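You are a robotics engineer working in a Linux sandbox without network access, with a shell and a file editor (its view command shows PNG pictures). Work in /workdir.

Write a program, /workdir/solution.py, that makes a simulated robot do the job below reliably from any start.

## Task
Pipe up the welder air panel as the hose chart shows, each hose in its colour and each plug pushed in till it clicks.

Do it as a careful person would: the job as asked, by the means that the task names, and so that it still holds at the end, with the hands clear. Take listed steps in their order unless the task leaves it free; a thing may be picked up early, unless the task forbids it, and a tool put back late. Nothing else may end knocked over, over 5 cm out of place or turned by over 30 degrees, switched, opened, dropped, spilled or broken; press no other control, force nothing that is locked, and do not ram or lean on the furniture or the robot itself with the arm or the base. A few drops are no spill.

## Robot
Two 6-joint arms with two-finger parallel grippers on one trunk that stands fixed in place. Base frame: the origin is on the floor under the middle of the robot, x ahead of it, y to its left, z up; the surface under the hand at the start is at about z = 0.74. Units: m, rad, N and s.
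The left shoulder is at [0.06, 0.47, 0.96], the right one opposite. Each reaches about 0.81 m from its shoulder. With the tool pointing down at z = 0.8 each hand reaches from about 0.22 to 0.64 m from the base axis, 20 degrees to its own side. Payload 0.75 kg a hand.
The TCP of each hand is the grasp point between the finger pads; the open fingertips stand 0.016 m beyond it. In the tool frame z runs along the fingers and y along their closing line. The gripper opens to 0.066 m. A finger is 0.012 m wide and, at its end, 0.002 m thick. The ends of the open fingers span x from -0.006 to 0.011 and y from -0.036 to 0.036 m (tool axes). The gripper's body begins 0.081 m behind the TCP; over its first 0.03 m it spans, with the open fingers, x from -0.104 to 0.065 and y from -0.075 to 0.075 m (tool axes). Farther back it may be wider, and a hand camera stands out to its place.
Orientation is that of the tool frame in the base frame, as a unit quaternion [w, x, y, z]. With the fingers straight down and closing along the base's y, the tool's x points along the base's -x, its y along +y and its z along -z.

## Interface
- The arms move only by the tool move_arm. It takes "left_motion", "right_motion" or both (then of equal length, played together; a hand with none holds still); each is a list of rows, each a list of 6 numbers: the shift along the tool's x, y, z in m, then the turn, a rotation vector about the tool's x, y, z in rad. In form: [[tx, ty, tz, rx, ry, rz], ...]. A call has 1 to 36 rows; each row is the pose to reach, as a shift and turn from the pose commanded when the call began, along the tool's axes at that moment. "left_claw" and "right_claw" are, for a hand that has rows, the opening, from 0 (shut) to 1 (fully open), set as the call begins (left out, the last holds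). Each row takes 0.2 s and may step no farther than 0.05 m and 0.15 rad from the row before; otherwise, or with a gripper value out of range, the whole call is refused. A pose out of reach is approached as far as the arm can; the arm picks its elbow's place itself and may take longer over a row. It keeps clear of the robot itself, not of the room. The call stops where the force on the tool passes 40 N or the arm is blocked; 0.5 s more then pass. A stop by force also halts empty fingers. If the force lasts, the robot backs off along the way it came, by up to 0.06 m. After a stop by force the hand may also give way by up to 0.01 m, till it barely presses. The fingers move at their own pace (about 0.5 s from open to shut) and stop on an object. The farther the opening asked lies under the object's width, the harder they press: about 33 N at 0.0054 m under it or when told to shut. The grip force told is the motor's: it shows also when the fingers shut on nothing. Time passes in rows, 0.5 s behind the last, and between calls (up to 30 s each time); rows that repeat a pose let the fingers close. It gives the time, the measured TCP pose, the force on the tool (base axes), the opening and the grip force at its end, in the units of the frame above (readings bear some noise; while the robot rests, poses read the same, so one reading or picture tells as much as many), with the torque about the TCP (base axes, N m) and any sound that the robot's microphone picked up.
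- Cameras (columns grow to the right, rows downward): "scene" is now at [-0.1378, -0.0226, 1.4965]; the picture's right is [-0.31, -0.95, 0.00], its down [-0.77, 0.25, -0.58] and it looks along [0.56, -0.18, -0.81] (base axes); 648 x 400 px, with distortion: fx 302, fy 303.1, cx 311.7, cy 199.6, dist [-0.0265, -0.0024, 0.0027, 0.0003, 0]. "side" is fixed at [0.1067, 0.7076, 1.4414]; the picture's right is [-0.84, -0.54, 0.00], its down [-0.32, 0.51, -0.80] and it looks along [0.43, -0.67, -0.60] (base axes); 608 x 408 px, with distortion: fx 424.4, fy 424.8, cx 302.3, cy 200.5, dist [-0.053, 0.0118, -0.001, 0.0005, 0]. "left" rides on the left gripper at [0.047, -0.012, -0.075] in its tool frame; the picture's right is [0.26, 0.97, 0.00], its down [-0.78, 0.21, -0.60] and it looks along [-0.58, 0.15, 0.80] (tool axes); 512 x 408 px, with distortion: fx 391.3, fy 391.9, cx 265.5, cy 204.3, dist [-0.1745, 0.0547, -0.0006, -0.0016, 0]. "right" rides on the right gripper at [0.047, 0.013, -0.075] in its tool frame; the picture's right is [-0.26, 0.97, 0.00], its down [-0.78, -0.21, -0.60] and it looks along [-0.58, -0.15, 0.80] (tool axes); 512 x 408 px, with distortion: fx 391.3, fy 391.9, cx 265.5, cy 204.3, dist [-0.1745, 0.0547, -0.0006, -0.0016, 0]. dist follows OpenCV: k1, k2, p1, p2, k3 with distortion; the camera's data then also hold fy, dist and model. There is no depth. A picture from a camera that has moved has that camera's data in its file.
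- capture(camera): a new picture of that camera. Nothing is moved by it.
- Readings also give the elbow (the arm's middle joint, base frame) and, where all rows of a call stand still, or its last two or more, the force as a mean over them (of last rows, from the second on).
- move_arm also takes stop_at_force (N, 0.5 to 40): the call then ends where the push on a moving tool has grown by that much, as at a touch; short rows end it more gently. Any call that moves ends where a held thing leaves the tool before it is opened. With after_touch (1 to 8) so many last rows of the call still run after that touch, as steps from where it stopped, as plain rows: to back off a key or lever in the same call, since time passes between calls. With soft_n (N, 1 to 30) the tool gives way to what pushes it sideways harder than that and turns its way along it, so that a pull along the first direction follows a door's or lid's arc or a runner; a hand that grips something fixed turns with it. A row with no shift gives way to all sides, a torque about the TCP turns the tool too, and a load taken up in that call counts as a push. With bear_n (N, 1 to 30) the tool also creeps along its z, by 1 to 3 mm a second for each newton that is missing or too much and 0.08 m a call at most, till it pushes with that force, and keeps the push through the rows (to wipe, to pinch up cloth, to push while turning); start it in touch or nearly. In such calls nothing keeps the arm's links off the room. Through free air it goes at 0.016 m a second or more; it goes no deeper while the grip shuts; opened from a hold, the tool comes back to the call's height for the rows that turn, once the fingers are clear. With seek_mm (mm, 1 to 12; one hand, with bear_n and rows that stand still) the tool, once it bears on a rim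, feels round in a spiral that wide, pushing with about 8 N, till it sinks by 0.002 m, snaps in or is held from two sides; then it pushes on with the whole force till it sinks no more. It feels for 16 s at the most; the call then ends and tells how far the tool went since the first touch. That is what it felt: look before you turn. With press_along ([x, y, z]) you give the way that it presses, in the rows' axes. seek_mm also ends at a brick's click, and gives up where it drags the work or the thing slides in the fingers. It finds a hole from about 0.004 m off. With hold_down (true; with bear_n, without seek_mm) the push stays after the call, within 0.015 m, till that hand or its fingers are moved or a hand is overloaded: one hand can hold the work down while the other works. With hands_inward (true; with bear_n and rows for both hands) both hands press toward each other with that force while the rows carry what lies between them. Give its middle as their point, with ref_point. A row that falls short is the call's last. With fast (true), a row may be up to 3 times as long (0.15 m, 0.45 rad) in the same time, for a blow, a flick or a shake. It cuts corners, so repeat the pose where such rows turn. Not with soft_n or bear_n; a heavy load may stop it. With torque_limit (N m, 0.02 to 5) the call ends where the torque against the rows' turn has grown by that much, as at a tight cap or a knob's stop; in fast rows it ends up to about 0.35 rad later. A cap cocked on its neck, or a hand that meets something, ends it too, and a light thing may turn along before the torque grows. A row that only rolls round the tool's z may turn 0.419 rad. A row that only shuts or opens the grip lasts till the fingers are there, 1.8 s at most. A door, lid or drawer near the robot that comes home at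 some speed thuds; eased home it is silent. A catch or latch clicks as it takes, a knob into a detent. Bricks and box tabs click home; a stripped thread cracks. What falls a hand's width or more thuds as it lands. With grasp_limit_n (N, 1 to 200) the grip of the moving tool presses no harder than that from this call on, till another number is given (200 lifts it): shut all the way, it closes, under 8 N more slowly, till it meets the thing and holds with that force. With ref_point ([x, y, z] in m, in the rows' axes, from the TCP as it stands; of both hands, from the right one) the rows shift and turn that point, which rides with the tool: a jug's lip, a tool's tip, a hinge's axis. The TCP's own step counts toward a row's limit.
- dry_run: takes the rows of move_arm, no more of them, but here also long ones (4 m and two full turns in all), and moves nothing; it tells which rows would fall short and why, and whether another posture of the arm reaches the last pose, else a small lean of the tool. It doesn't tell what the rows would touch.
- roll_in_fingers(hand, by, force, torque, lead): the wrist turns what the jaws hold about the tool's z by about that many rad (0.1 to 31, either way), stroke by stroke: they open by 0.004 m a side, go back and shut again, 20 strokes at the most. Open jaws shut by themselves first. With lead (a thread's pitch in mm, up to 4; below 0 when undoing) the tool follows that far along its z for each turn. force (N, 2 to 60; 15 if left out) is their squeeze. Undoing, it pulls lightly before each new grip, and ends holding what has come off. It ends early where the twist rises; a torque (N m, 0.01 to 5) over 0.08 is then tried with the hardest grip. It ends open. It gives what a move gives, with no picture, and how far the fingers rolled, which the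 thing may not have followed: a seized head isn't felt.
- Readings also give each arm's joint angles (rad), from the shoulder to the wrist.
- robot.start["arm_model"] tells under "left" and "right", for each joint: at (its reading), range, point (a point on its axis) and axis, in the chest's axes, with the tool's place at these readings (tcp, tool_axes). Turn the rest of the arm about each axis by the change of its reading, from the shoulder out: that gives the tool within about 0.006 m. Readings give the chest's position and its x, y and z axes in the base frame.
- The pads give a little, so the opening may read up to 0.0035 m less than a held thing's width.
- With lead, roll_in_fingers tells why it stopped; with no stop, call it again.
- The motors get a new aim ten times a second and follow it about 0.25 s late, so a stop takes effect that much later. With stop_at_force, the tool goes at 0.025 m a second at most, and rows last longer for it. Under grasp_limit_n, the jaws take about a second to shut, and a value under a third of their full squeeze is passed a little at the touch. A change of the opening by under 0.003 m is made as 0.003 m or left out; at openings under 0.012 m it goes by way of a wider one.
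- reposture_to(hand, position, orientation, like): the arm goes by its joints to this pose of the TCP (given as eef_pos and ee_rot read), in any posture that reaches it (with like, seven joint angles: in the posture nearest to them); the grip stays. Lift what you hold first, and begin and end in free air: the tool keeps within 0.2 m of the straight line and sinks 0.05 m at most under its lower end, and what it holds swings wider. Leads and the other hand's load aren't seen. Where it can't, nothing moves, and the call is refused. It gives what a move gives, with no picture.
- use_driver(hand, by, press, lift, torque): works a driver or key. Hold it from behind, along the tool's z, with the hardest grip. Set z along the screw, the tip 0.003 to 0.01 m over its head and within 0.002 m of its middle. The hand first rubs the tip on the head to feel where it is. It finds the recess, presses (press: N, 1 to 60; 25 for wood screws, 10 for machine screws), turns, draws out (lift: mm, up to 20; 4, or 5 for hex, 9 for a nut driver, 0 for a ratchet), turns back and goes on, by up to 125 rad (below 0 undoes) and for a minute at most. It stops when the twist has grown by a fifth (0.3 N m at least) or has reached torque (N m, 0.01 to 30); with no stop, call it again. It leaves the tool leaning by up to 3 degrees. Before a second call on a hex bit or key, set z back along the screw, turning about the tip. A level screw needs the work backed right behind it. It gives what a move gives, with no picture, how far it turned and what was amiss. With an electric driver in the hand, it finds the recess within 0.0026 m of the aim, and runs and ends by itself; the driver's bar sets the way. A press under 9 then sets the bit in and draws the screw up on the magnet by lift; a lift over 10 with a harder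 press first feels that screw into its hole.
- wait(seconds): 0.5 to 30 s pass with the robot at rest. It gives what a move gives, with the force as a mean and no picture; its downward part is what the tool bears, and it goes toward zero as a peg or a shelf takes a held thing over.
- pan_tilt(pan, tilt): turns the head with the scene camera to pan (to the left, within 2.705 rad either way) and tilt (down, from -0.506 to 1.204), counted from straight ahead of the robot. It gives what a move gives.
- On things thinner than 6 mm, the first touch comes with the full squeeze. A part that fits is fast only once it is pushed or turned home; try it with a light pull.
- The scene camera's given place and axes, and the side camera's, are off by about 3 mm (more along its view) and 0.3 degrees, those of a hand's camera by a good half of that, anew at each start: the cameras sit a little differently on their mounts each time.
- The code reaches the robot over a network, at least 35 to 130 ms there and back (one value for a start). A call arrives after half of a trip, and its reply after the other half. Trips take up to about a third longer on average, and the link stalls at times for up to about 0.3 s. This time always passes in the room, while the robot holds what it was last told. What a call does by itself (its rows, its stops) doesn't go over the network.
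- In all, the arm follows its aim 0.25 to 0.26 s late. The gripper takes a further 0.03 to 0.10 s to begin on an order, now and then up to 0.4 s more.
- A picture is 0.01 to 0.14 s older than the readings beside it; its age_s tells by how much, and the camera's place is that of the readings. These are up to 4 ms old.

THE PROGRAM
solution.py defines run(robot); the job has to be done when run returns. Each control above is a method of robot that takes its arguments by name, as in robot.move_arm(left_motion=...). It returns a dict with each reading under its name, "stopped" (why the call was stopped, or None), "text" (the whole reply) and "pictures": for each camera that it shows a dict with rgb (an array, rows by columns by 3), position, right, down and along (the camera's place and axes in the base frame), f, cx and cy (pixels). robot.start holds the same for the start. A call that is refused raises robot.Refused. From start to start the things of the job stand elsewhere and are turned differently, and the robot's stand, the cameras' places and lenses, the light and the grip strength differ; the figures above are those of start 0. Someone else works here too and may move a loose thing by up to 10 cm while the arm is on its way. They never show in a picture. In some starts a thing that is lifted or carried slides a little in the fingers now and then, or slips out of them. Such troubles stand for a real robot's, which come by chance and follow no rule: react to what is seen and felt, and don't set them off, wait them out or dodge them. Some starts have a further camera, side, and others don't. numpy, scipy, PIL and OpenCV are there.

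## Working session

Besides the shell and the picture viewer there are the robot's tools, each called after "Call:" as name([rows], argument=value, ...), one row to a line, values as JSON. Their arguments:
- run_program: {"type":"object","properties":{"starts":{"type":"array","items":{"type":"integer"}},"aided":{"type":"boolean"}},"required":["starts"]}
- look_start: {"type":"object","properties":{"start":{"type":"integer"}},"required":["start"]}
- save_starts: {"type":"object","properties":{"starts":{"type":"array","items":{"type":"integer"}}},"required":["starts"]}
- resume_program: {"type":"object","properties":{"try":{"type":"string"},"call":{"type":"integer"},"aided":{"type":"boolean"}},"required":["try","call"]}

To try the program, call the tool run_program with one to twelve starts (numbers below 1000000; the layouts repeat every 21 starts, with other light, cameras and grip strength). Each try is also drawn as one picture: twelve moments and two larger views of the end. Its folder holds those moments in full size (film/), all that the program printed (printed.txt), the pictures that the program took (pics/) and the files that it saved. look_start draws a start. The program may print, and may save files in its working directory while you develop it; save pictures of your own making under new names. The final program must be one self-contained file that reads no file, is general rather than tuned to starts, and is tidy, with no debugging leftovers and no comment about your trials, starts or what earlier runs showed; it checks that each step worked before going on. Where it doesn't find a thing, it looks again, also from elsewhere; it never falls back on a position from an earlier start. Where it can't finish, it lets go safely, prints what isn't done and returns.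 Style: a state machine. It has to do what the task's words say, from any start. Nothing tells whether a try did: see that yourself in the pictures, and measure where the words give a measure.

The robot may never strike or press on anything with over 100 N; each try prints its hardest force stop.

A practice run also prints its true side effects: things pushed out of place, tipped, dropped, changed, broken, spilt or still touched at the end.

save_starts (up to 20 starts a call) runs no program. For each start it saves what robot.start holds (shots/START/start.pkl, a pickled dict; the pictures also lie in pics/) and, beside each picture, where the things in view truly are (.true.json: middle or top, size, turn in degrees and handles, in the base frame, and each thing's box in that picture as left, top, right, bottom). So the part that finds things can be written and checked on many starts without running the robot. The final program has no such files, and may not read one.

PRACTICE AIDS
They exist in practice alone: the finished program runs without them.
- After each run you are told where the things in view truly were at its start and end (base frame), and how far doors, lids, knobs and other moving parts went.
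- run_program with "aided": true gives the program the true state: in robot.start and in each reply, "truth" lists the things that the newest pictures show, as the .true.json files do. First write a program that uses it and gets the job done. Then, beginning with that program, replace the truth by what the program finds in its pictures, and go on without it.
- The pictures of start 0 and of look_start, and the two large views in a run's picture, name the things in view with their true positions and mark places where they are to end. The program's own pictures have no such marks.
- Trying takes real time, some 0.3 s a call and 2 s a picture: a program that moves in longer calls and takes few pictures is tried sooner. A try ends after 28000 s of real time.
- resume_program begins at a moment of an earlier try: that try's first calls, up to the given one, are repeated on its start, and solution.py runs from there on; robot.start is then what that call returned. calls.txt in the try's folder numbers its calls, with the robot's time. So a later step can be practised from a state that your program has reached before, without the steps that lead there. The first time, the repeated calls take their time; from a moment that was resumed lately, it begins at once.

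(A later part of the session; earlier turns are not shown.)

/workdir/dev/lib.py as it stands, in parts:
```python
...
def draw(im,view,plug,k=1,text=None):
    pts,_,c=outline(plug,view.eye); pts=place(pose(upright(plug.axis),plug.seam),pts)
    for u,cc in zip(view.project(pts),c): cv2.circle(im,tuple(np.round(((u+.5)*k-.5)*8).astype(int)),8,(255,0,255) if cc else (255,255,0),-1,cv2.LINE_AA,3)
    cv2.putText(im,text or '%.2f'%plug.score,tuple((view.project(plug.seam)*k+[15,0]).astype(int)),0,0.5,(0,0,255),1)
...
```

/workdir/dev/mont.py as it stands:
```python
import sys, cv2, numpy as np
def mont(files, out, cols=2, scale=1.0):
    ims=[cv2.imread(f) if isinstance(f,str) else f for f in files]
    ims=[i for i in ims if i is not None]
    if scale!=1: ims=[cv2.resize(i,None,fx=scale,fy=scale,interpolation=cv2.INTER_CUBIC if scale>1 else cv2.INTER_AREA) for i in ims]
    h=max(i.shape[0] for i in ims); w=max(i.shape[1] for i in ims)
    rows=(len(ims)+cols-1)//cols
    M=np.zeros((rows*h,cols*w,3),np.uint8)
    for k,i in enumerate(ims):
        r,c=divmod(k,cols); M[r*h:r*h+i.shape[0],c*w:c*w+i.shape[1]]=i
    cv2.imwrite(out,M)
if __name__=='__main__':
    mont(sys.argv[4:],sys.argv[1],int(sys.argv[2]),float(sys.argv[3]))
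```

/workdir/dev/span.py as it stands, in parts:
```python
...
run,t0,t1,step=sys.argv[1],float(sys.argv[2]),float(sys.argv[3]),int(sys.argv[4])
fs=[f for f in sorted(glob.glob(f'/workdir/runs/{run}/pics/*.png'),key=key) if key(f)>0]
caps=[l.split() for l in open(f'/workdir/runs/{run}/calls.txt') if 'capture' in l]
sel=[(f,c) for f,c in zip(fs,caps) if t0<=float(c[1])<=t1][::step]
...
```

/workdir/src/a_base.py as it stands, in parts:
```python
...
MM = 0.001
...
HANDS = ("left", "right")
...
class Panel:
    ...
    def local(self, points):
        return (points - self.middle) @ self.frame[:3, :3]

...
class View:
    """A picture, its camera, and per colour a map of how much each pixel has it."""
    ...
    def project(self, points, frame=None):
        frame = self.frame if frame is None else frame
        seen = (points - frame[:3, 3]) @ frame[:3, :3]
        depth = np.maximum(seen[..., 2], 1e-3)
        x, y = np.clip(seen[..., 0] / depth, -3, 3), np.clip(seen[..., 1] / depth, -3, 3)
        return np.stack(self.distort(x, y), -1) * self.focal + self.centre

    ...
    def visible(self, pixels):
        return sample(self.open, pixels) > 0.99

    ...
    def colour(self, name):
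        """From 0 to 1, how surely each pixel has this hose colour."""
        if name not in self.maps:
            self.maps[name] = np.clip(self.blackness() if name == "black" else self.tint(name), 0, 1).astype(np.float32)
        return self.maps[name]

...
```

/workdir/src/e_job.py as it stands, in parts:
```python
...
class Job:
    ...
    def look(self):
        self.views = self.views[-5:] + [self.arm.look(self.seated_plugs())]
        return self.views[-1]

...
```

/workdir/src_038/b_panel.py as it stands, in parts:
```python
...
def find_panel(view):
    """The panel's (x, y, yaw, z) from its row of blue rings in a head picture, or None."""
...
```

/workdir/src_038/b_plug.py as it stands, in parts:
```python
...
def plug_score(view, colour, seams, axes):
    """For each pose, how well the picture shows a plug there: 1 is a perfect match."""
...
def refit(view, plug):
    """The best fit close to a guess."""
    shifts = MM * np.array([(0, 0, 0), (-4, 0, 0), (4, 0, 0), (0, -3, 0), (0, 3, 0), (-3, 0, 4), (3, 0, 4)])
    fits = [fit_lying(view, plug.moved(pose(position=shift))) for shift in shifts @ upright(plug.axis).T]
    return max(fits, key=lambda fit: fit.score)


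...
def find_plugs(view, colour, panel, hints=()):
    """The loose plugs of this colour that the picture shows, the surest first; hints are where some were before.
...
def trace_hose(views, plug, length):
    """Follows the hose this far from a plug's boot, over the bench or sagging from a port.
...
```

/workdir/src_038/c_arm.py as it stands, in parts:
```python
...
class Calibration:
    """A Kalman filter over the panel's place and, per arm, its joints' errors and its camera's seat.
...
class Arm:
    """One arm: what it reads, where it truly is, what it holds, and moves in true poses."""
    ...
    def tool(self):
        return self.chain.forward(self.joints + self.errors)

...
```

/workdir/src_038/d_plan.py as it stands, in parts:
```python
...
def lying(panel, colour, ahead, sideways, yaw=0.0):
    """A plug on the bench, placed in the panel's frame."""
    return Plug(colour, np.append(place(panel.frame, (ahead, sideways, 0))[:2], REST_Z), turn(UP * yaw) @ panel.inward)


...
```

View /workdir/pics/a.png

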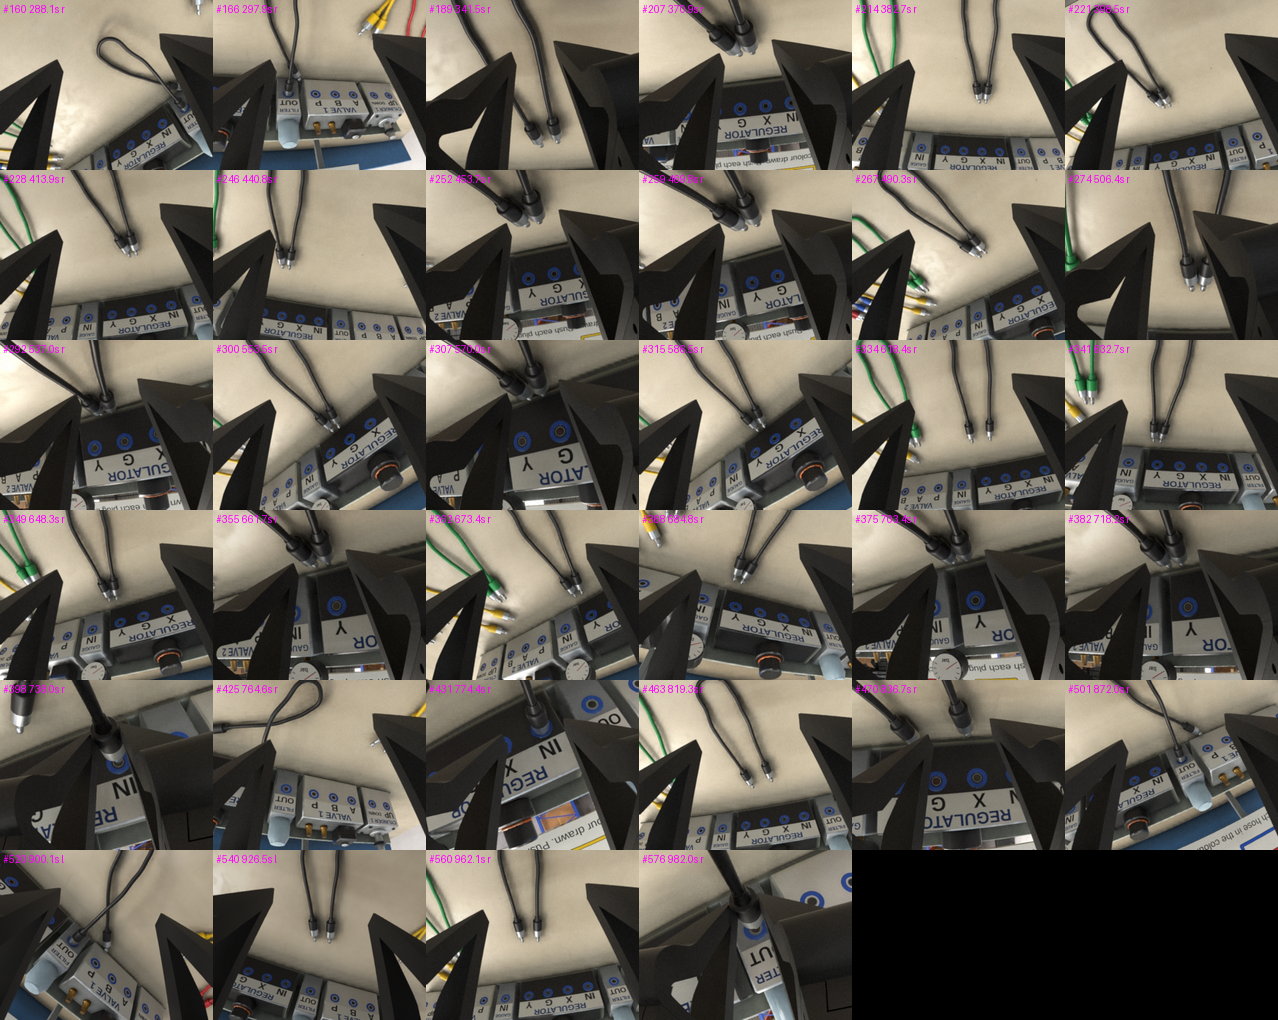

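```bash
cd /workdir && sed -n 284,312p src/d_plan.py; sed -n 1,215p src/b_plug.py; sed -n 1,40p dev/lib.py
```

```text
        self.plug = lying(panel, colour, -0.12, Panel.SIDEWAYS[port])
        self.seated = self.fresh = self.stirred = self.tried = self.clicked = False
        self.restless = self.tangled = self.recalled = self.caught = False
        self.setbacks = self.snags = self.relays = self.restarts = self.pushes = self.doubts = self.looks = 0
        self.lost, self.laid, self.attempts = True, False, []

    def __str__(self):
        return f"{self.colour} plug for port {self.port + 1}"

    def see(self, plug):
        if self.laid:
            self.caught = np.linalg.norm(plug.seam - self.plug.seam) > 0.13
        self.plug, self.fresh = plug, True
        self.lost = self.laid = self.stirred = False

    def claim(self, plug, view):
        """How good its claim to a plug in a picture is.

        A lost end accepts one far away, but leaves to other ends what is theirs. One that was not stirred
        is likely to be where it was, the more so if the picture does not show that place.
        """
        distance = np.linalg.norm(plug.seam - self.expected.seam)
        if self.lost:
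            return plug.score - 0.47 - distance ** 2 / 0.8
        inertia = 0 if self.stirred else 0.08 if view.visible(view.project(self.plug.seam)) else 0.2
        return plug.score - 0.45 - distance ** 2 / 0.06 - inertia * min(distance / 0.04, 1)

    def set_back(self):
        self.setbacks, self.snags = self.setbacks + 1, self.snags + 1
# ---------------------------------------------------------------- the plugs

def probe_table():
    """Points on and beside a plug as (along, lean, spread, sideways, part).

    A point lies at along + lean * c + spread * |c| on the axis, c being the cotangent of the
    angle between the axis and the line of sight.
    """
    rows = []
    for side in (-6, -3, 0, 3, 6):
        height = np.sqrt(64 - side ** 2)
        rows += [(-17.5 * (1 - f), height * f, -height * (1 - f), side, 0) for f in (0.1, 0.37, 0.63, 0.9)]
        rows += [(along, height, 0, side, 1) for along in (2, 5.5, 9)]
    for sign in (-1, 1):
        rows += [(along, 0, 0, 10 * sign, 2) for along in (-16, -11, -6, -1)]
        rows += [(along, 0, -3, 7.3 * sign, 3) for along in (-20.5, -24)]
        rows += [(along, 0, -3, 1.2 * sign, 4) for along in (-22, -26, -30)]
    rows = np.array(rows)
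    return rows[:, :4].T * MM, rows[:, 4] == np.arange(5)[:, None]


PROBES, PROBE_PARTS = probe_table()

# A plug's radius along its axis, its rims as (along, radius, way out, kind, degrees between points),
# and the stations at which its flanks are sought.
PROFILE = MM * np.array([[-34, -26.1, -26, -18.1, -18, -17, 11.5, 12, 12.1, 20, 22, 25, 27, 28],
                         [3, 3, 3.6, 5, 7, 8, 8, 7.6, 2.8, 2.8, 3.2, 3.1, 2.2, 0]])
RIMS = ((0, 8, 1, "seam", 9), (-17.4, 7.7, -1, "coloured", 10), (11.8, 7.8, 1, "steel", 12),
        (-18, 5.05, 1, "crease", 18), (-26, 3.5, 1, "crease", 24))
FLANKS = np.array([-30, -27.5, -24.5, -22, -19.5, -15, -12.5, -10, -7.5, -5, -2.5, 2, 4.5, 7, 9.5, 15, 22.5])


def plug_score(view, colour, seams, axes):
    """For each pose, how well the picture shows a plug there: 1 is a perfect match."""
    sight = unit(seams - view.eye)
    cosine = np.clip((sight * axes).sum(-1, keepdims=True), -0.95, 0.95)
    cot = cosine / np.sqrt(1 - cosine ** 2)
    along = PROBES[0] + PROBES[1] * cot + PROBES[2] * np.abs(cot)
    sideways = unit(np.cross(sight, axes))
    pixels = view.project(seams[:, None] + along[..., None] * axes[:, None] + PROBES[3][:, None] * sideways[:, None])
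    seen = view.visible(pixels).astype(np.float32)
    values = sample(view.colour(colour), pixels)
    if colour == "black":
        sleeve = np.maximum(np.median(values[:, PROBE_PARTS[0]], axis=1, keepdims=True), 0.68)
        values = np.clip((values - sleeve + 0.22) / 0.18, 0, 1)
    unseen = np.array([0.4, 0.6, 0.2, 0.2, 0.7], np.float32)
    share = ((values * seen) @ PROBE_PARTS.T + ((1 - seen) @ PROBE_PARTS.T) * unseen) / PROBE_PARTS.sum(1)
    return share @ [1.0, -0.6, -0.6, -0.25, 0.3] - 0.3


def climb(view, colour, build, values, spans, rounds=4):
    """Searches the parameters of build(values) -> (seams, axes) for the best plug_score."""
    draws = np.random.default_rng(0).uniform(-1, 1, (rounds, 300, len(values)))
    draws[:, 0] = 0
    for k in range(rounds):
        trials = values + draws[k] * spans * 0.55 ** k
        scores = plug_score(view, colour, *build(trials))
        values = trials[scores.argmax()]
    seams, axes = build(values[None])
    return Plug(colour, seams[0], axes[0], scores.max())


def pierces(starts, ways, sign):
    """Whether rays in a plug's own axes meet its body, ahead of their starts (sign 1) or behind (-1)."""
    steps = sign * np.arange(1, 50) * MM
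    points = starts[:, None] + steps[:, None] * ways[:, None]
    radii = np.interp(points[..., 0], *PROFILE, left=0, right=0)
    return (np.hypot(points[..., 1], points[..., 2]) < radii - 0.15 * MM).any(1)


def outline(plug, eye):
    """The edges of a plug that the eye sees.

    Gives points in the plug's own axes, the way across the edge at each, and whether its colour ends there.
    """
    eye = (eye - plug.seam) @ upright(plug.axis)
    forward, near = np.array([1.0, 0, 0]), unit(eye * [0, 1, 1])
    sideways = np.cross(forward, near)
    rows = []
    for along, radius, way, kind, step in RIMS:
        angles = np.radians(np.arange(-180, 180, step))[:, None]
        radial = np.cos(angles) * near + np.sin(angles) * sideways
        points = MM * (along * forward + radius * radial)
        across = unit(np.cross(np.cross(forward, radial), points - eye))
        across *= way * np.sign(across[:, :1])
        rows += [(point, out, kind) for point, out in zip(points, across) if abs(out[0]) > 0.15]
    for along in FLANKS * MM:
        radius = np.interp(along, *PROFILE)
        cosine = min(radius / np.hypot(*eye[1:]), 1)
        for sign in (-1, 1):
            out = cosine * near + sign * np.sqrt(1 - cosine ** 2) * sideways
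            rows.append((along * forward + radius * out, out, "coloured" if along < 0 else "steel"))
    ball = (TIP - 3 * MM) * forward
    ahead = unit(np.cross(sideways, ball - eye))
    for angle in np.radians(np.arange(-75, 76, 15)):
        out = np.cos(angle) * ahead * np.sign(ahead[0]) + np.sin(angle) * sideways
        rows.append((ball + 3 * MM * out, out, "steel"))
    points, across, kinds = (np.array(column) for column in zip(*rows))
    beside = points + 0.5 * MM * across * np.isin(kinds, ("coloured", "steel"))[:, None]
    sight = unit(points - eye)
    free = ~pierces(beside, sight, 1) | np.isin(kinds, ("seam", "crease"))
    kept = free & ~pierces(beside, sight, -1)
    return points[kept], across[kept], np.isin(kinds[kept], ("coloured", "seam"))


def fit_plug(view, plug, axes, middle, slack, reaches=(2.5, 1.8, 1.2, 0.8)):
    """Fits a plug's outline to the picture's edges; its score tells the share of them that is found.

    The plug is expected at middle, pointing along the first of axes; slack tells how far off it may
    be along the three axes and in its turn about the second and third.
    """
    def build(values):
        return Plug(plug.colour, middle + axes @ values[:3], axes @ heading(values[4], values[3]))

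    local = axes.T @ plug.axis
    values = np.append(axes.T @ (plug.seam - middle), [np.arcsin(local[2]), np.arctan2(local[1], local[0])])
    pixel = np.linalg.norm(plug.seam - view.eye) / view.focal[0]
    for reach in reaches:
        now = build(values)
        body, across, coloured = outline(now, view.eye)
        frame = pose(upright(now.axis), now.seam)
        starts = view.project(place(frame, body))
        normals = unit(view.project(place(frame, body + MM * across)) - starts)
        span = reach * MM / pixel + 1
        steps = np.arange(-span - 2, span + 2.01, 0.5)
        pixels = starts[:, None] + steps[:, None] * normals[:, None]
        rgb = ndimage.gaussian_filter1d(sample(view.smooth, pixels), 1.4, axis=1, order=1)
        strength = np.linalg.norm(rgb, axis=2)
        share = sample(view.colour(plug.colour), pixels)
        drop = np.clip(np.roll(share, 4, 1) - np.roll(share, -4, 1), 0, 0.5) * 2
        strength[coloured] *= (0.1 + drop)[coloured]
        best = (strength * np.exp(-0.5 * (steps / span) ** 2))[:, 4:-4].argmax(1) + 4
        rows = np.arange(len(body))
        peak = strength[rows[:, None], best[:, None] + np.arange(-2, 3)] ** 2
        offsets = steps[best] + 0.5 * (peak @ np.arange(-2, 3)) / (peak.sum(1) + 1e-12)
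        seen = view.visible(starts) & view.visible(starts + 3 * normals)
        weights = seen * np.minimum(strength[rows, best] / np.where(coloured, 0.02, 0.012), 1)

        def misses(trial):
            moved = build(trial)
            spin = turn(np.cross(now.axis, moved.axis)) @ frame[:3, :3]
            return ((view.project(moved.seam + body @ spin.T) - starts) * normals).sum(1) - offsets

        slopes, first = jacobian(misses, values), values
        for _ in range(6):
            miss = slopes @ (values - first) - offsets
            trust = weights / (1 + (miss / (0.5 + 0.2 * reach * MM / pixel)) ** 2) ** 2
            pull = 1 / np.array(slack) ** 2 / (1 + (values / slack / 2) ** 2)
            values = values - np.linalg.solve((slopes.T * trust) @ slopes + np.diag(pull),
                                              slopes.T @ (trust * miss) + pull * values)
    plug = build(values)
    plug.score = np.sum(np.sqrt(weights) / (1 + (miss / (0.8 + 0.15 * MM / pixel)) ** 4)) / max(seen.sum(), 30)
    return plug


def fit_held(view, expected):
    """The plug between the fingers, in tool axes; expected is about where it should be."""
    guess, axes = expected.moved(view.tool), view.tool[:3, :3] @ expected.axes()
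    starts = [guess]
    for pitch in np.radians(np.arange(-27, 28, 9)):
        def build(trials):
            return guess.seam + trials @ axes.T, np.tile(axes @ heading(0, pitch), (len(trials), 1))

        starts.append(climb(view, expected.colour, build, np.zeros(3), [10 * MM, 3 * MM, 6 * MM]))
    for _ in range(3):
        fits = [fit_plug(view, start, axes, guess.seam, [5 * MM, 1.5 * MM, 3 * MM, 0.15, 0.02]) for start in starts]
        best = max(fits, key=lambda plug: plug.score - 0.15 * np.linalg.norm(plug.axis - guess.axis))
        if best.score > 0.76:
            break
        sight = unit(best.seam - view.eye)
        starts = [best] + [Plug(best.colour, best.seam + depth * MM * sight, turn(pitch * axes[:, 1]) @ best.axis)
                           for depth in (-8, -3, 3, 8) for pitch in (-0.1, 0, 0.1)]
    return best.moved(np.linalg.inv(view.tool))


def sleeve_spots(view, colour, panel):
    """Points over the bench that are well inside a patch of this colour, as the middle of a sleeve is."""
    inside = cv2.morphologyEx((view.colour(colour) > 0.5).astype(np.uint8), cv2.MORPH_CLOSE, np.ones((3, 3), np.uint8))
    depth = cv2.distanceTransform(inside, cv2.DIST_L2, 5) * view.open
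    grid = np.mgrid[-0.42:-0.005:4 * MM, -0.76:0.76:4 * MM, -PORT_HEIGHT:0].reshape(3, -1).T
    spots = place(panel.frame, grid + PLUG_RADIUS * UP)
    distances = np.linalg.norm(spots - view.eye, axis=1)
    thickness = sample(depth, view.project(spots)) * distances / view.focal[0]
    return spots[(thickness > 3.5 * MM) & (distances < 0.6)]


def fit_lying(view, plug):
    """Fits a plug that is expected to lie on the bench about here; its score is for edges and colours together."""
    middle = np.append(plug.seam[:2], REST_Z)
    plug = fit_plug(view, plug, upright(unit(plug.axis * [1, 1, 0])), middle, [0.02, 0.02, 1.5 * MM, 0.06, 0.3])
    plug.score = 0.65 * plug.score + 0.35 * plug_score(view, plug.colour, plug.seam[None], plug.axis[None])[0]
    return plug


def refit(view, plug):
    """The best fit close to a guess."""
    shifts = MM * np.array([(0, 0, 0), (-4, 0, 0), (4, 0, 0), (0, -3, 0), (0, 3, 0), (-3, 0, 4), (3, 0, 4)])
    fits = [fit_lying(view, plug.moved(pose(position=shift))) for shift in shifts @ upright(plug.axis).T]
    return max(fits, key=lambda fit: fit.score)


def guess_plugs(view, colour, panel):
    """Rough poses of plugs on the bench, from the patches of their colour."""
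    spots, yaws = sleeve_spots(view, colour, panel), np.radians(np.arange(0, 360, 15))
    if len(spots) == 0:
        return
    scores = np.array([plug_score(view, colour, spots - SLEEVE_END / 2 * axis, axis[None]) for axis in heading(yaws)])
    for _ in range(14):
        way, best = np.unravel_index(scores.argmax(), scores.shape)
        if scores[way, best] < 0.15:
            return
        ground, ray = spots[best], unit(spots[best] - view.eye)
        scores[np.ix_(np.cos(yaws - yaws[way]) > 0, np.linalg.norm(spots - ground, axis=1) < 13 * MM)] = 0

        def build(trials):
import sys,glob,pickle,time,json
sys.path.insert(0,'/workdir/dev')
import importlib.util
open('/workdir/dev/_core.py','w').write(''.join(open(f).read() for f in sorted(glob.glob('/workdir/src/[a-z]_*.py'))))
from _core import *
from mont import mont
np.set_printoptions(precision=4,suppress=True,linewidth=170)
def loadlog(d): return pickle.load(open(('/workdir/runs/'+d if '/' not in d else d)+'/log.pkl','rb'))
def pic(entry,c=None):
    ps=entry[2]['pictures']; c=c or list(ps)[0]; p=dict(ps[c])
    p['rgb']=cv2.imdecode(np.frombuffer(p['rgb'],np.uint8),1); return p
class Fake:
    def __init__(s,start): s.start=start
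def bgr(view): return np.ascontiguousarray((view.rgb[...,::-1]*255).astype(np.uint8))
def draw(im,view,plug,k=1,text=None):
    pts,_,c=outline(plug,view.eye); pts=place(pose(upright(plug.axis),plug.seam),pts)
    for u,cc in zip(view.project(pts),c): cv2.circle(im,tuple(np.round(((u+.5)*k-.5)*8).astype(int)),8,(255,0,255) if cc else (255,255,0),-1,cv2.LINE_AA,3)
    cv2.putText(im,text or '%.2f'%plug.score,tuple((view.project(plug.seam)*k+[15,0]).astype(int)),0,0.5,(0,0,255),1)
def tplugs(truth):
    out=[]
    for t in truth:
        if 'plug' in t['name']:
            a=heading(np.radians(t['yaw']+90),np.radians(90-t['tilt'])); out.append(Plug(t['name'].split()[0],np.array(t['centre'])-0.001*a,a))
    return out
def views(run):
    V=pickle.load(open('/workdir/runs/%s/views.pkl'%run,'rb'))
    class D(dict):
        def __getitem__(s,i):
            import copy; v=copy.copy(dict.__getitem__(s,i)); v.rgb=v.rgb.astype(np.float32)/255; v.smooth=cv2.GaussianBlur(v.rgb,(0,0),0.6); v.open=v.open.astype(np.float32); v.maps={}; return v
    return D(V)
def crop(view,centre,half=(70,95),k=3):
    c=np.round(centre).astype(int); im=(np.clip(view.rgb[...,::-1]*1.3,0,1)**0.75*255).astype(np.uint8)
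    im=cv2.copyMakeBorder(im,200,200,200,200,0)[c[1]+200-half[1]:c[1]+200+half[1],c[0]+200-half[0]:c[0]+200+half[0]]
    im=cv2.resize(im,None,fx=k,fy=k,interpolation=cv2.INTER_CUBIC); o=c-np.array(half)
    def dot(us,col,r=8):
        for u in np.reshape(us,(-1,2)): cv2.circle(im,tuple(np.round(((u-o+.5)*k-.5)*8).astype(int).tolist()),r,col,-1,cv2.LINE_AA,3)
    return im,dot

def overlay(v,p,half=(60,85),k=3,text=''):
    im,dot=crop(v,v.project(p.at(-0.004)),half,k); pts,_,cc=outline(p,v.eye); u=v.project(place(pose(upright(p.axis),p.seam),pts)); vis=v.visible(u)
```

```bash
cd /workdir && sed -n 215,275p src/b_plug.py; cat > dev/replay.py <<'P'
"""Views of a final-build run, rebuilt offline from its pictures."""
from lib import *
from PIL import Image
def key(f): return int(f.split('/')[-1].split('_')[0])
def load(f):
    d=json.load(open(f[:-4]+'.json')); d['rgb']=np.array(Image.open(f).convert('RGB')); return d
def replay(run,start,upto=10**9):
    import os
    fs=[f for f in sorted(glob.glob(f'/workdir/runs/{run}/pics/*.png'),key=key) if key(f)>0]
    caps=[l.split() for l in open(f'/workdir/runs/{run}/calls.txt') if 'capture' in l]
    class R:
        def capture(s,camera): return {'pictures':{camera:s.pic}}
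    r=R(); r.start=pickle.load(open(f'/workdir/shots/{start}/start.pkl','rb'))
    arms={h:Arm(r,h) for h in HANDS}; cal=None
    for f,c in zip(fs,caps):
        if int(c[0])>upto: return
        cam=f.split('_')[-1][:-4]; r.pic=load(f)
        if cam=='scene':
            if cal is None:
                cal=Calibration(find_panel(View(r.pic)))
                for a in arms.values(): a.calibration=cal
            continue
        a=arms[cam]; tool=View(r.pic).frame@np.linalg.inv(a.mount)
        a.branch=1; a.gap=0.066 if tool[2,3]>0.86 else 0.036
        v=a.look(); yield int(c[0]),float(c[1]),v,cal.panel
P
ls shots | head -30
```

```text
        def build(trials):
            axes = heading(trials[:, 3], trials[:, 4])
            middles = ground + np.outer(trials[:, 2] / ray[2], ray) + trials[:, :2] @ np.eye(3)[:2]
            return middles - SLEEVE_END / 2 * axes, axes

        for spans in ([4 * MM, 4 * MM, 0, 0.25, 0], [4 * MM, 4 * MM, 9 * MM, 0.25, 0.2]):
            yield climb(view, colour, build, np.array([0, 0, 0, yaws[way], 0]), spans)


def distinct(plugs, likeness):
    """The plugs, best first, without those that lie in the place of a better one and point at least this much alike."""
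    kept = []
    for plug in sorted(plugs, key=lambda plug: -plug.score):
        if all(np.linalg.norm(plug.at(-9 * MM) - other.at(-9 * MM)) > 13 * MM or plug.axis @ other.axis < likeness
               for other in kept):
            kept.append(plug)
    return kept


def find_plugs(view, colour, panel, hints=()):
    """The loose plugs of this colour that the picture shows, the surest first; hints are where some were before.

    A plug counts for more, the better a hose is seen to run from its boot.
    """
    plugs = [fit_lying(view, guess) for guess in guess_plugs(view, colour, panel) if guess.score > 0.25]
    plugs += [refit(view, hint) for hint in hints if view.visible(view.project(hint.seam))]
    plugs = distinct([plug for plug in plugs if plug.score > 0.42], 0.5)
    plugs = [refit(view, plug) if plug.score < 0.72 else plug for plug in plugs]
    for plug in plugs:
        strand = trace_hose([view], plug, 0.048)
        plug.score += np.clip(np.mean((strand[:, 4] - 0.45) * view.visible(view.project(strand[:, :3]))) / 2, -0.1, 0.08)
    return [plug for plug in distinct(plugs, -1) if plug.score > (0.6 if colour == "black" else 0.55)
            and panel.local(np.array([plug.at(TIP), plug.at(-0.04)]))[:, 0].max() < 14 * MM]


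def find_in_port(view, colour, panel, port):
    """The plug of this colour that sticks in a port, however deep, or None."""
    home, axes = panel.seated(colour, port), panel.frame[:3, :3]
    if not view.visible(view.project(home.seam)):
        return None

    def build(trials):
        return home.seam + trials @ axes.T, np.tile(home.axis, (len(trials), 1))

    starts = [climb(view, colour, build, np.array([-4 * MM, 0, 0]), [9 * MM, 4 * MM, 2 * MM])]
    starts += [Plug(colour, home.at(along * MM), home.axis) for along in (0, -4, -8)]
    plug = max((fit_plug(view, start, axes, home.seam, [0.01, 3 * MM, 1.5 * MM, 0.03, 0.03]) for start in starts),
               key=lambda fit: fit.score)
    depth, sideways, rise = (plug.seam - home.seam) @ axes
    plausible = -SEATED_DEPTH < depth < 4 * MM and np.hypot(sideways, rise) < 3.5 * MM
    tinted = colour == "black" or plug_score(view, colour, plug.seam[None], plug.axis[None])[0] > 0.25
    return plug if plausible and tinted and plug.score > 0.5 else None


def ridge(views, colour, points, yaws):
    """How well the pictures show a hose that runs through each of these points with its heading."""
    offsets = np.array([0, 1.5, -1.5, 6.5, -6.5])[:, None, None] * MM * heading(yaws + np.pi / 2)
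    total, count = 0.0015, 0.01
    for view in views:
        pixels = view.project(points + offsets)
        shades, seen = sample(view.colour(colour), pixels), view.visible(pixels[0])
0
1
10
11
12
13
14
15
16
17
18
19
2
3
4
5
6
7
8
9
```

Call:
save_starts(starts=[161])

```text
shots/161: start.pkl, pics/000_scene.true.json, pics/000_right.true.json, pics/000_left.true.json, pics/000_side.true.json
```

```bash
cd /workdir/dev && cat > r161.py <<'P'
from replay import *
V={}
for c,t,v,panel in replay('038_start161',161,400):
    if c>=189:
        ps=find_plugs(v,'black',panel)
        V[c]=(v,panel,ps)
        print(c,t,'z%.2f'%v.tool[2,3],' | '.join('%s %d %.2f'%((panel.local(p.seam)*1000).round().astype(int).tolist(),np.degrees(np.arctan2(p.axis[1],p.axis[0])),p.score) for p in ps))
pickle.dump({c:(v,panel,ps) for c,(v,panel,ps) in V.items() if v.tool[2,3]<0.86},open('/tmp/v161.pkl','wb'))
P
python r161.py
```

```text
189 341.5 z0.80 [-126, 140, -43] 10 0.90 | [-117, 114, -42] 17 0.74
203 362.5 z0.91 [-141, 9, -42] 5 0.66
205 365.3 z0.91 [-139, -9, -42] 17 0.74 | [-141, 8, -42] 1 0.64
207 370.9 z0.79 [-138, -8, -42] 17 0.63
210 376.4 z0.91 [-139, -9, -42] 18 0.72
212 380.1 z0.91 [-140, -6, -42] 26 0.68
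214 382.7 z0.91 [-141, 10, -42] 5 0.70
216 388.5 z0.79 [-138, -8, -42] 17 0.63
219 394.2 z0.91 [-139, -9, -41] 18 0.69
221 398.5 z0.91 [-139, -9, -42] 18 0.70
223 401.4 z0.91 [-139, -8, -42] 17 0.76 | [-141, 10, -42] 5 0.72
225 408.5 z0.79 [-138, -8, -42] 17 0.66
228 413.9 z0.91 [-139, -9, -42] 17 0.74 | [-141, 9, -42] 5 0.64
230 418.1 z0.80 [-138, -8, -42] 16 0.76
244 438.3 z0.91 [-133, -24, -42] 2 0.64 | [-133, -39, -42] 23 0.61
246 440.8 z0.91 [-133, -24, -42] 1 0.68 | [-132, -43, -42] 11 0.65
248 444.9 z0.91 [-133, -24, -42] 2 0.66 | [-133, -38, -41] 28 0.60
250 447.6 z0.91 [-133, -24, -42] 2 0.66
252 453.7 z0.79 [-130, -42, -43] 14 0.66
255 459.4 z0.91 [-133, -25, -42] 2 0.66 | [-132, -43, -42] 15 0.65
257 463.8 z0.91 [-133, -25, -42] -2 0.67 | [-131, -43, -42] 15 0.66
259 469.8 z0.79 [-130, -42, -42] 14 0.69
262 476.6 z0.91 [-131, -43, -42] 14 0.73 | [-134, -25, -42] 0 0.70
264 484.5 z0.79 
267 490.3 z0.91 [-133, -24, -42] 2 0.64 | [-134, -39, -41] 21 0.64
269 494.1 z0.91 [-133, -24, -42] 2 0.65 | [-131, -43, -42] 15 0.64
271 499.9 z0.79 [-130, -42, -43] 14 0.69
274 506.4 z0.80 [-131, -42, -43] 14 0.77
288 527.5 z0.91 [-109, 9, -42] -6 0.91 | [-115, -36, -42] -5 0.85
290 531.3 z0.91 [-78, -4, -42] -10 0.88 | [-83, -38, -42] -3 0.80
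292 537.0 z0.79 
295 542.6 z0.91 [-30, -42, -42] -3 0.77 | [-28, -23, -42] -15 0.77
297 548.6 z0.79 
300 553.5 z0.91 [-30, -43, -42] -3 0.76 | [-28, -23, -42] -15 0.74
302 558.9 z0.79 
305 564.0 z0.91 [-30, -42, -42] -2 0.75 | [-28, -23, -42] -15 0.74
307 570.0 z0.79 
310 575.3 z0.91 [-30, -42, -42] -3 0.77 | [-28, -23, -42] -15 0.76
312 581.3 z0.79 
315 586.5 z0.91 [-31, -43, -42] -2 0.73 | [-28, -23, -42] -15 0.73
317 592.0 z0.79 
320 598.1 z0.80 [-29, -42, -43] -3 0.77
334 618.4 z0.91 [-106, -73, -42] -2 0.86 | [-103, -35, -42] -6 0.84
336 621.7 z0.91 [-76, -44, -42] -9 0.87 | [-79, -73, -42] 0 0.75
338 626.8 z0.79 
341 632.7 z0.91 [-47, -73, -42] 0 0.69 | [-45, -55, -42] -11 0.69
343 636.5 z0.91 [-45, -55, -42] -11 0.62
346 643.4 z0.79 
349 648.3 z0.91 [-47, -73, -42] 0 0.69
351 651.4 z0.91 
353 654.9 z0.91 [-47, -73, -42] 0 0.71 | [-45, -55, -42] -11 0.68
355 661.7 z0.79 [-46, -74, -43] 0 0.64
358 666.9 z0.91 [-47, -73, -42] 0 0.71
360 669.8 z0.91 
362 673.4 z0.91 [-47, -74, -42] 0 0.75
366 680.9 z0.91 
368 684.8 z0.91 [-47, -73, -42] 0 0.72 | [-45, -55, -42] -11 0.70
370 691.5 z0.79 
373 696.8 z0.91 [-45, -55, -42] -10 0.69 | [-49, -69, -42] 7 0.64
375 703.4 z0.79 
378 708.8 z0.91 [-46, -55, -42] -11 0.67
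380 712.4 z0.91 
382 718.2 z0.79 
385 723.9 z0.79 [-46, -73, -43] 0 0.63
394 734.7 z0.81 
398 738.0 z0.80 
```

```bash
cd /workdir/dev && sed -n 40,60p lib.py; cat > r161b.py <<'P'
from replay import *
V=pickle.load(open('/tmp/v161.pkl','rb'))
H={207:[(-139,-9,17),(-141,9,5)],252:[(-132,-43,14),(-133,-24,2)],264:[(-132,-43,14),(-133,-24,2)],297:[(-30,-42,-3),(-28,-23,-15)],346:[(-47,-73,0),(-45,-55,-11)],382:[(-47,-73,0),(-45,-55,-11)]}
ims=[]
for c,hs in H.items():
    v,panel,ps=V[c]
    hints=[lying(panel,'black',a*MM,b*MM,np.radians(y)) for a,b,y in hs]
    im=cv2.resize((np.clip(v.rgb[...,::-1]*1.3,0,1)**0.7*255).astype(np.uint8),None,fx=2,fy=2,interpolation=cv2.INTER_CUBIC)
    out=[]
    for h in hints:
        p=refit(v,h); ps_=plug_score(v,'black',p.seam[None],p.axis[None])[0]
        strand=trace_hose([v],p,0.048); b=np.clip(np.mean((strand[:,4]-0.45)*v.visible(v.project(strand[:,:3])))/2,-0.1,0.08)
        out.append('%s %d tot %.2f edge %.2f col %.2f hose %.2f'%((panel.local(p.seam)*1000).round().astype(int).tolist(),np.degrees(np.arctan2(p.axis[1],p.axis[0])),p.score,(p.score-0.35*ps_)/0.65,ps_,b))
        draw(im,v,p,2)
    print(c,' | '.join(out),'|| found',[round(p.score,2) for p in find_plugs(v,'black',panel,hints)])
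    m=cv2.resize((v.colour('black')*v.open*255).astype(np.uint8),None,fx=2,fy=2)
    ims.append(np.hstack([im[:320,160:800],cv2.cvtColor(m[:320,160:800],cv2.COLOR_GRAY2BGR)]))
cv2.imwrite('../pics/a.png',np.vstack(ims[:5]))
P
python r161b.py
```

```text
    im,dot=crop(v,v.project(p.at(-0.004)),half,k); pts,_,cc=outline(p,v.eye); u=v.project(place(pose(upright(p.axis),p.seam),pts)); vis=v.visible(u)
    dot(u[vis&cc],(255,0,255),10); dot(u[vis&~cc],(255,255,0),10); dot(u[~vis],(0,0,255),6); cv2.putText(im,text,(3,16),0,0.55,(0,255,255),2); return im

def views(run):
    return pickle.load(open('/workdir/runs/%s/views.pkl'%run,'rb'))
_LOGS={}
def getview(run,i,hide=True):
    if run not in _LOGS: _LOGS[run]=(loadlog(run),views(run))
    L,V=_LOGS[run]; d=V[i]; v=View(pic(L[i])); v.frame,v.tool,v.rings=d['frame'],d['tool'],[]; panel=Panel(*d['panel'])
    for side in (-1,1): v.hide(place(v.tool,(FINGER+[0,d['gap']/2,0])*[1,side,1]),4)
    if hide:
        for c,p in d['seated']:
            for corners in panel.seated(c,p).hulls(): v.hide(corners,1)
    return v,panel,d
def noted(run,colour=None):
    import re
    out=[]; i=None
    for l in open('/workdir/runs/%s/trace.txt'%run):
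        m=re.match(r'\s+#(\d+) look',l)
        if m: i=int(m.group(1))
        m=re.match(r'\s+(\*?)(\d+) (\w+) \[(\S+) (\S+) (\S+)\]/(\S+)/(\S+) s(\S+)',l)
207 [-138, -8, -42] 17 tot 0.61 edge 0.72 col 0.39 hose 0.02 | [-138, 10, -43] 5 tot 0.48 edge 0.67 col 0.12 hose -0.03 || found [np.float64(0.64)]
252 [-131, -42, -42] 14 tot 0.64 edge 0.76 col 0.43 hose 0.03 | [-130, -24, -43] 0 tot 0.48 edge 0.69 col 0.08 hose -0.03 || found [np.float64(0.67)]
264 [-131, -42, -42] 14 tot 0.59 edge 0.73 col 0.34 hose 0.07 | [-131, -24, -43] 1 tot 0.44 edge 0.71 col -0.06 hose -0.04 || found [np.float64(0.65)]
297 [-29, -43, -43] -2 tot 0.55 edge 0.71 col 0.25 hose 0.08 | [-25, -24, -44] -15 tot 0.52 edge 0.64 col 0.28 hose 0.01 || found [np.float64(0.63)]
346 [-45, -74, -43] 0 tot 0.57 edge 0.74 col 0.25 hose 0.08 | [-44, -56, -42] -11 tot 0.42 edge 0.64 col 0.02 hose 0.00 || found [np.float64(0.65)]
382 [-45, -74, -43] 0 tot 0.57 edge 0.76 col 0.22 hose 0.08 | [-44, -55, -43] -12 tot 0.37 edge 0.64 col -0.12 hose -0.00 || found [np.float64(0.65)]
```

View /workdir/pics/a.png

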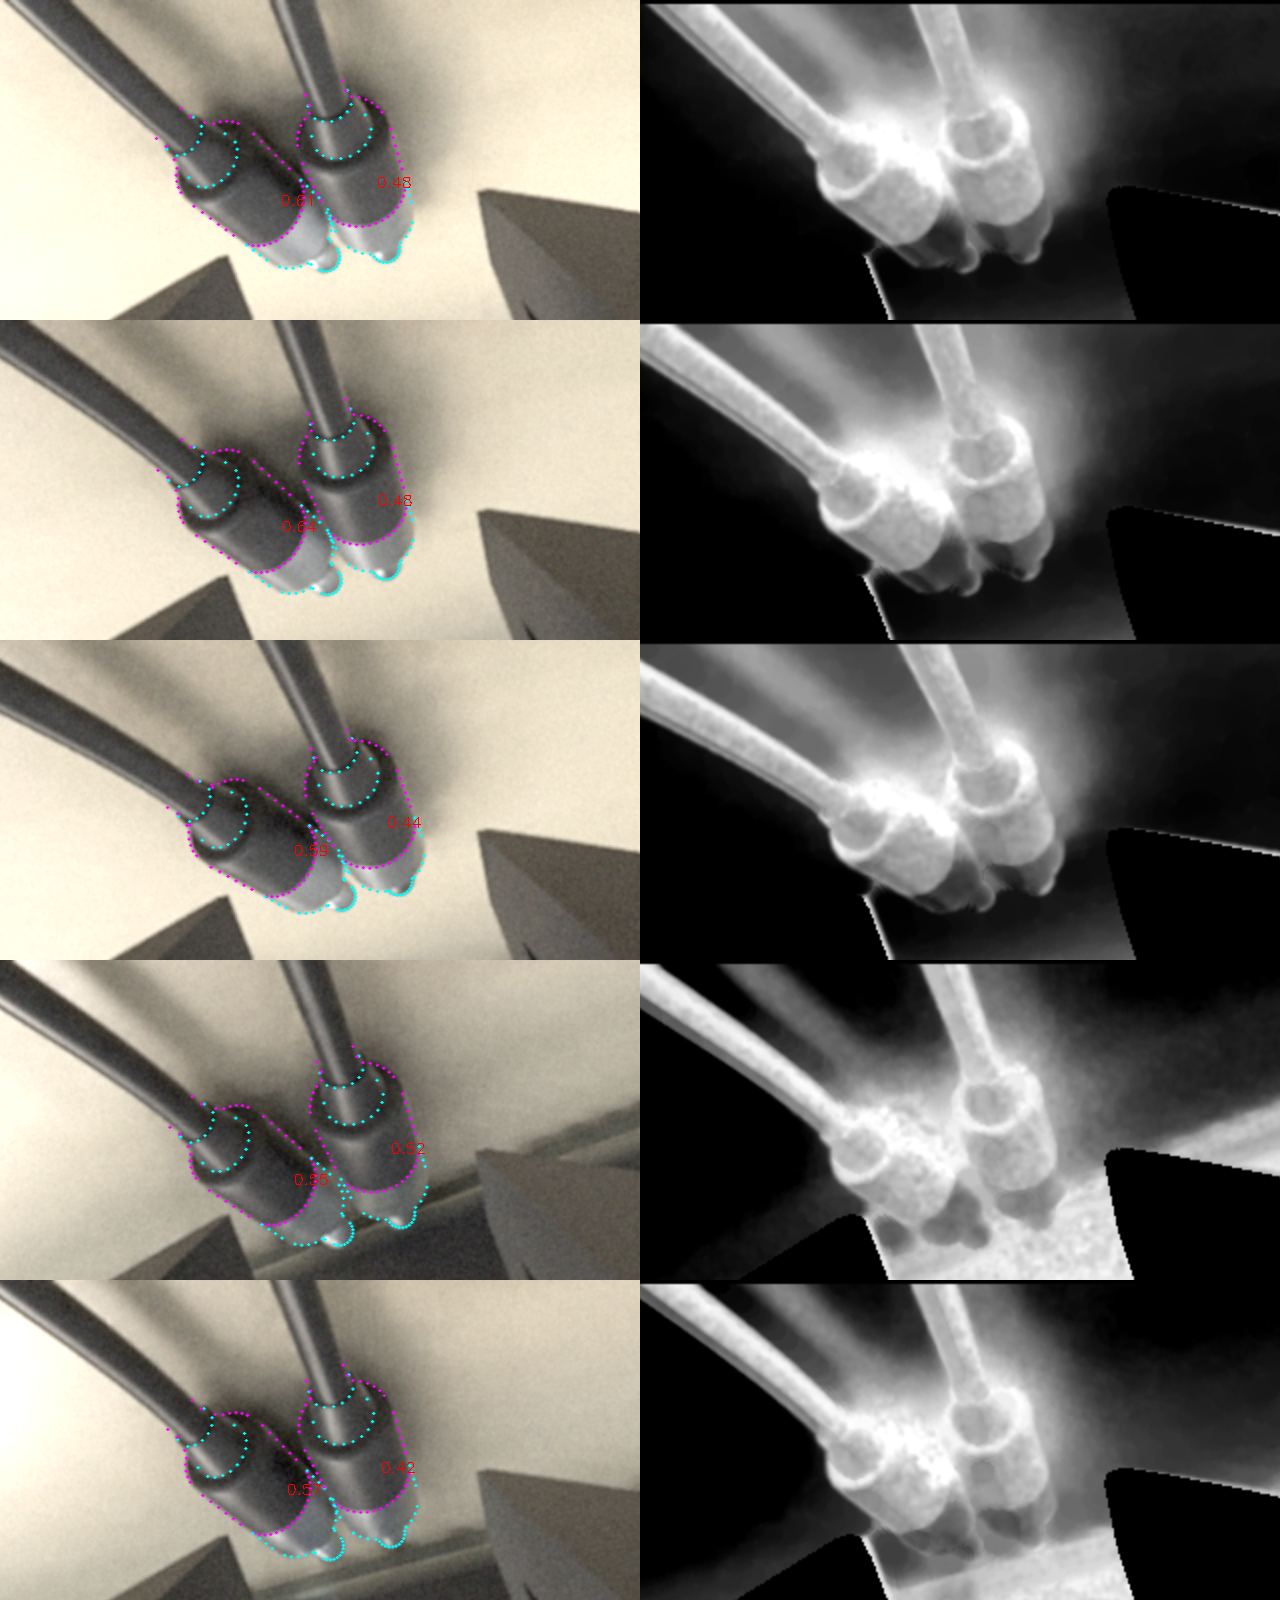

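```bash
cd /workdir && sed -n 60,75p dev/lib.py; grep -n "APPROACH" -A7 runs/037_start147/trace.txt | cut -c1-170 | sed -n 1,30p
```

```text
        m=re.match(r'\s+(\*?)(\d+) (\w+) \[(\S+) (\S+) (\S+)\]/(\S+)/(\S+) s(\S+)',l)
        if m and colour in (None,m.group(3)): out.append((i,m.group(3),np.array([float(m.group(k)) for k in (4,5,6)]),float(m.group(7)),float(m.group(8)),float(m.group(9))))
    return out
def asplug(panel,c,loc,yaw,pitch): return Plug(c,place(panel.frame,loc*MM-[0,0,PORT_HEIGHT]),heading(np.radians(yaw),np.radians(pitch)))
63:APPROACH red1 t=45 #19 
64-    move l [319 316 798] err [2.1 -0.6 1.7] F [3 -2 5] gap 27.0 q [0.55 0.22 2.28 -0.03 0.61 0.69]
65-  #21 look rings [] 
66-      *1 red [-138 341 7]/21/2 s1.00  
67-GRASP red1 t=53 #21 l b1 tilt 0.00 roll 0.00 skew 0.0 open 27 cost 0.1 at [-138 341 7]/21/2 s1.00 leash 91 land [-140 488 8]/0/0 s0.00 over 0
68-    move l [319 316 773] err [1.7 -0.8 1.7] F [2 -0 4] gap 27.0 q [0.55 0.29 2.30 -0.03 0.52 0.68]
69-    feel err [-0.9 0.7 -0.3] z 765.9 F [-2 2 4]
70-    feel err [0.2 -0.4 0.4] z 762.6 F [1 -0 5]
--
99:APPROACH black5 t=82 #38 
100-    move l [356 -24 798] err [-0.5 0.4 -0.1] F [-5 10 3] gap 27.0 q [1.13 0.91 1.02 -0.28 1.10 1.31]
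101-  #40 look rings [6, 7, 8] 
102-      *5 black [-57 -24 8]/3/1 s0.93  
103-GRASP black5 t=88 #40 l b1 tilt 0.25 roll 0.00 skew 0.0 open 27 cost 1.8 at [-57 -24 8]/3/1 s0.93 leash 121 land [-140 328 8]/0/0 s0.00 over 0
104-    move l [362 -26 774] err [-1.2 2.0 -0.8] F [-7 16 3] gap 27.0 q [1.12 0.97 0.99 -0.28 1.08 1.31]
105-    feel err [0.5 -0.6 -0.3] z 766.9 F [-8 15 3]
106-    feel err [0.7 -0.4 1.0] z 764.2 F [-6 12 4]
--
138:APPROACH yellow11 t=118 #57 
139-    move r [408 -285 798] err [4.0 -0.3 1.5] F [2 1 3] gap 27.0 q [0.45 0.44 1.91 0.08 0.84 0.40]
140-  #59 look rings [13] 
141-      *11 yellow [-45 -283 8]/0/0 s0.98  
142-GRASP yellow11 t=125 #59 r b1 tilt 0.00 roll 0.00 skew 0.0 open 27 cost 0.0 at [-45 -283 8]/0/0 s0.98 leash 97 land [-141 -48 8]/1/0 s0.00 over 0
143-    move r [408 -285 773] err [2.4 0.6 1.1] F [2 -1 3] gap 27.0 q [0.45 0.49 1.92 0.08 0.78 0.40]
144-    feel err [0.1 0.8 0.5] z 766.7 F [3 1 3]
145-    feel err [-1.9 0.5 -1.4] z 760.8 F [-3 -1 3]
--
171:APPROACH blue13 t=152 #75 
172-    move r [405 -336 793] err [1.4 0.3 3.2] F [-7 -3 5] gap 38.9 q [0.55 0.31 2.34 -1.30 0.47 2.17]
173-  #77 look rings [15] 
```

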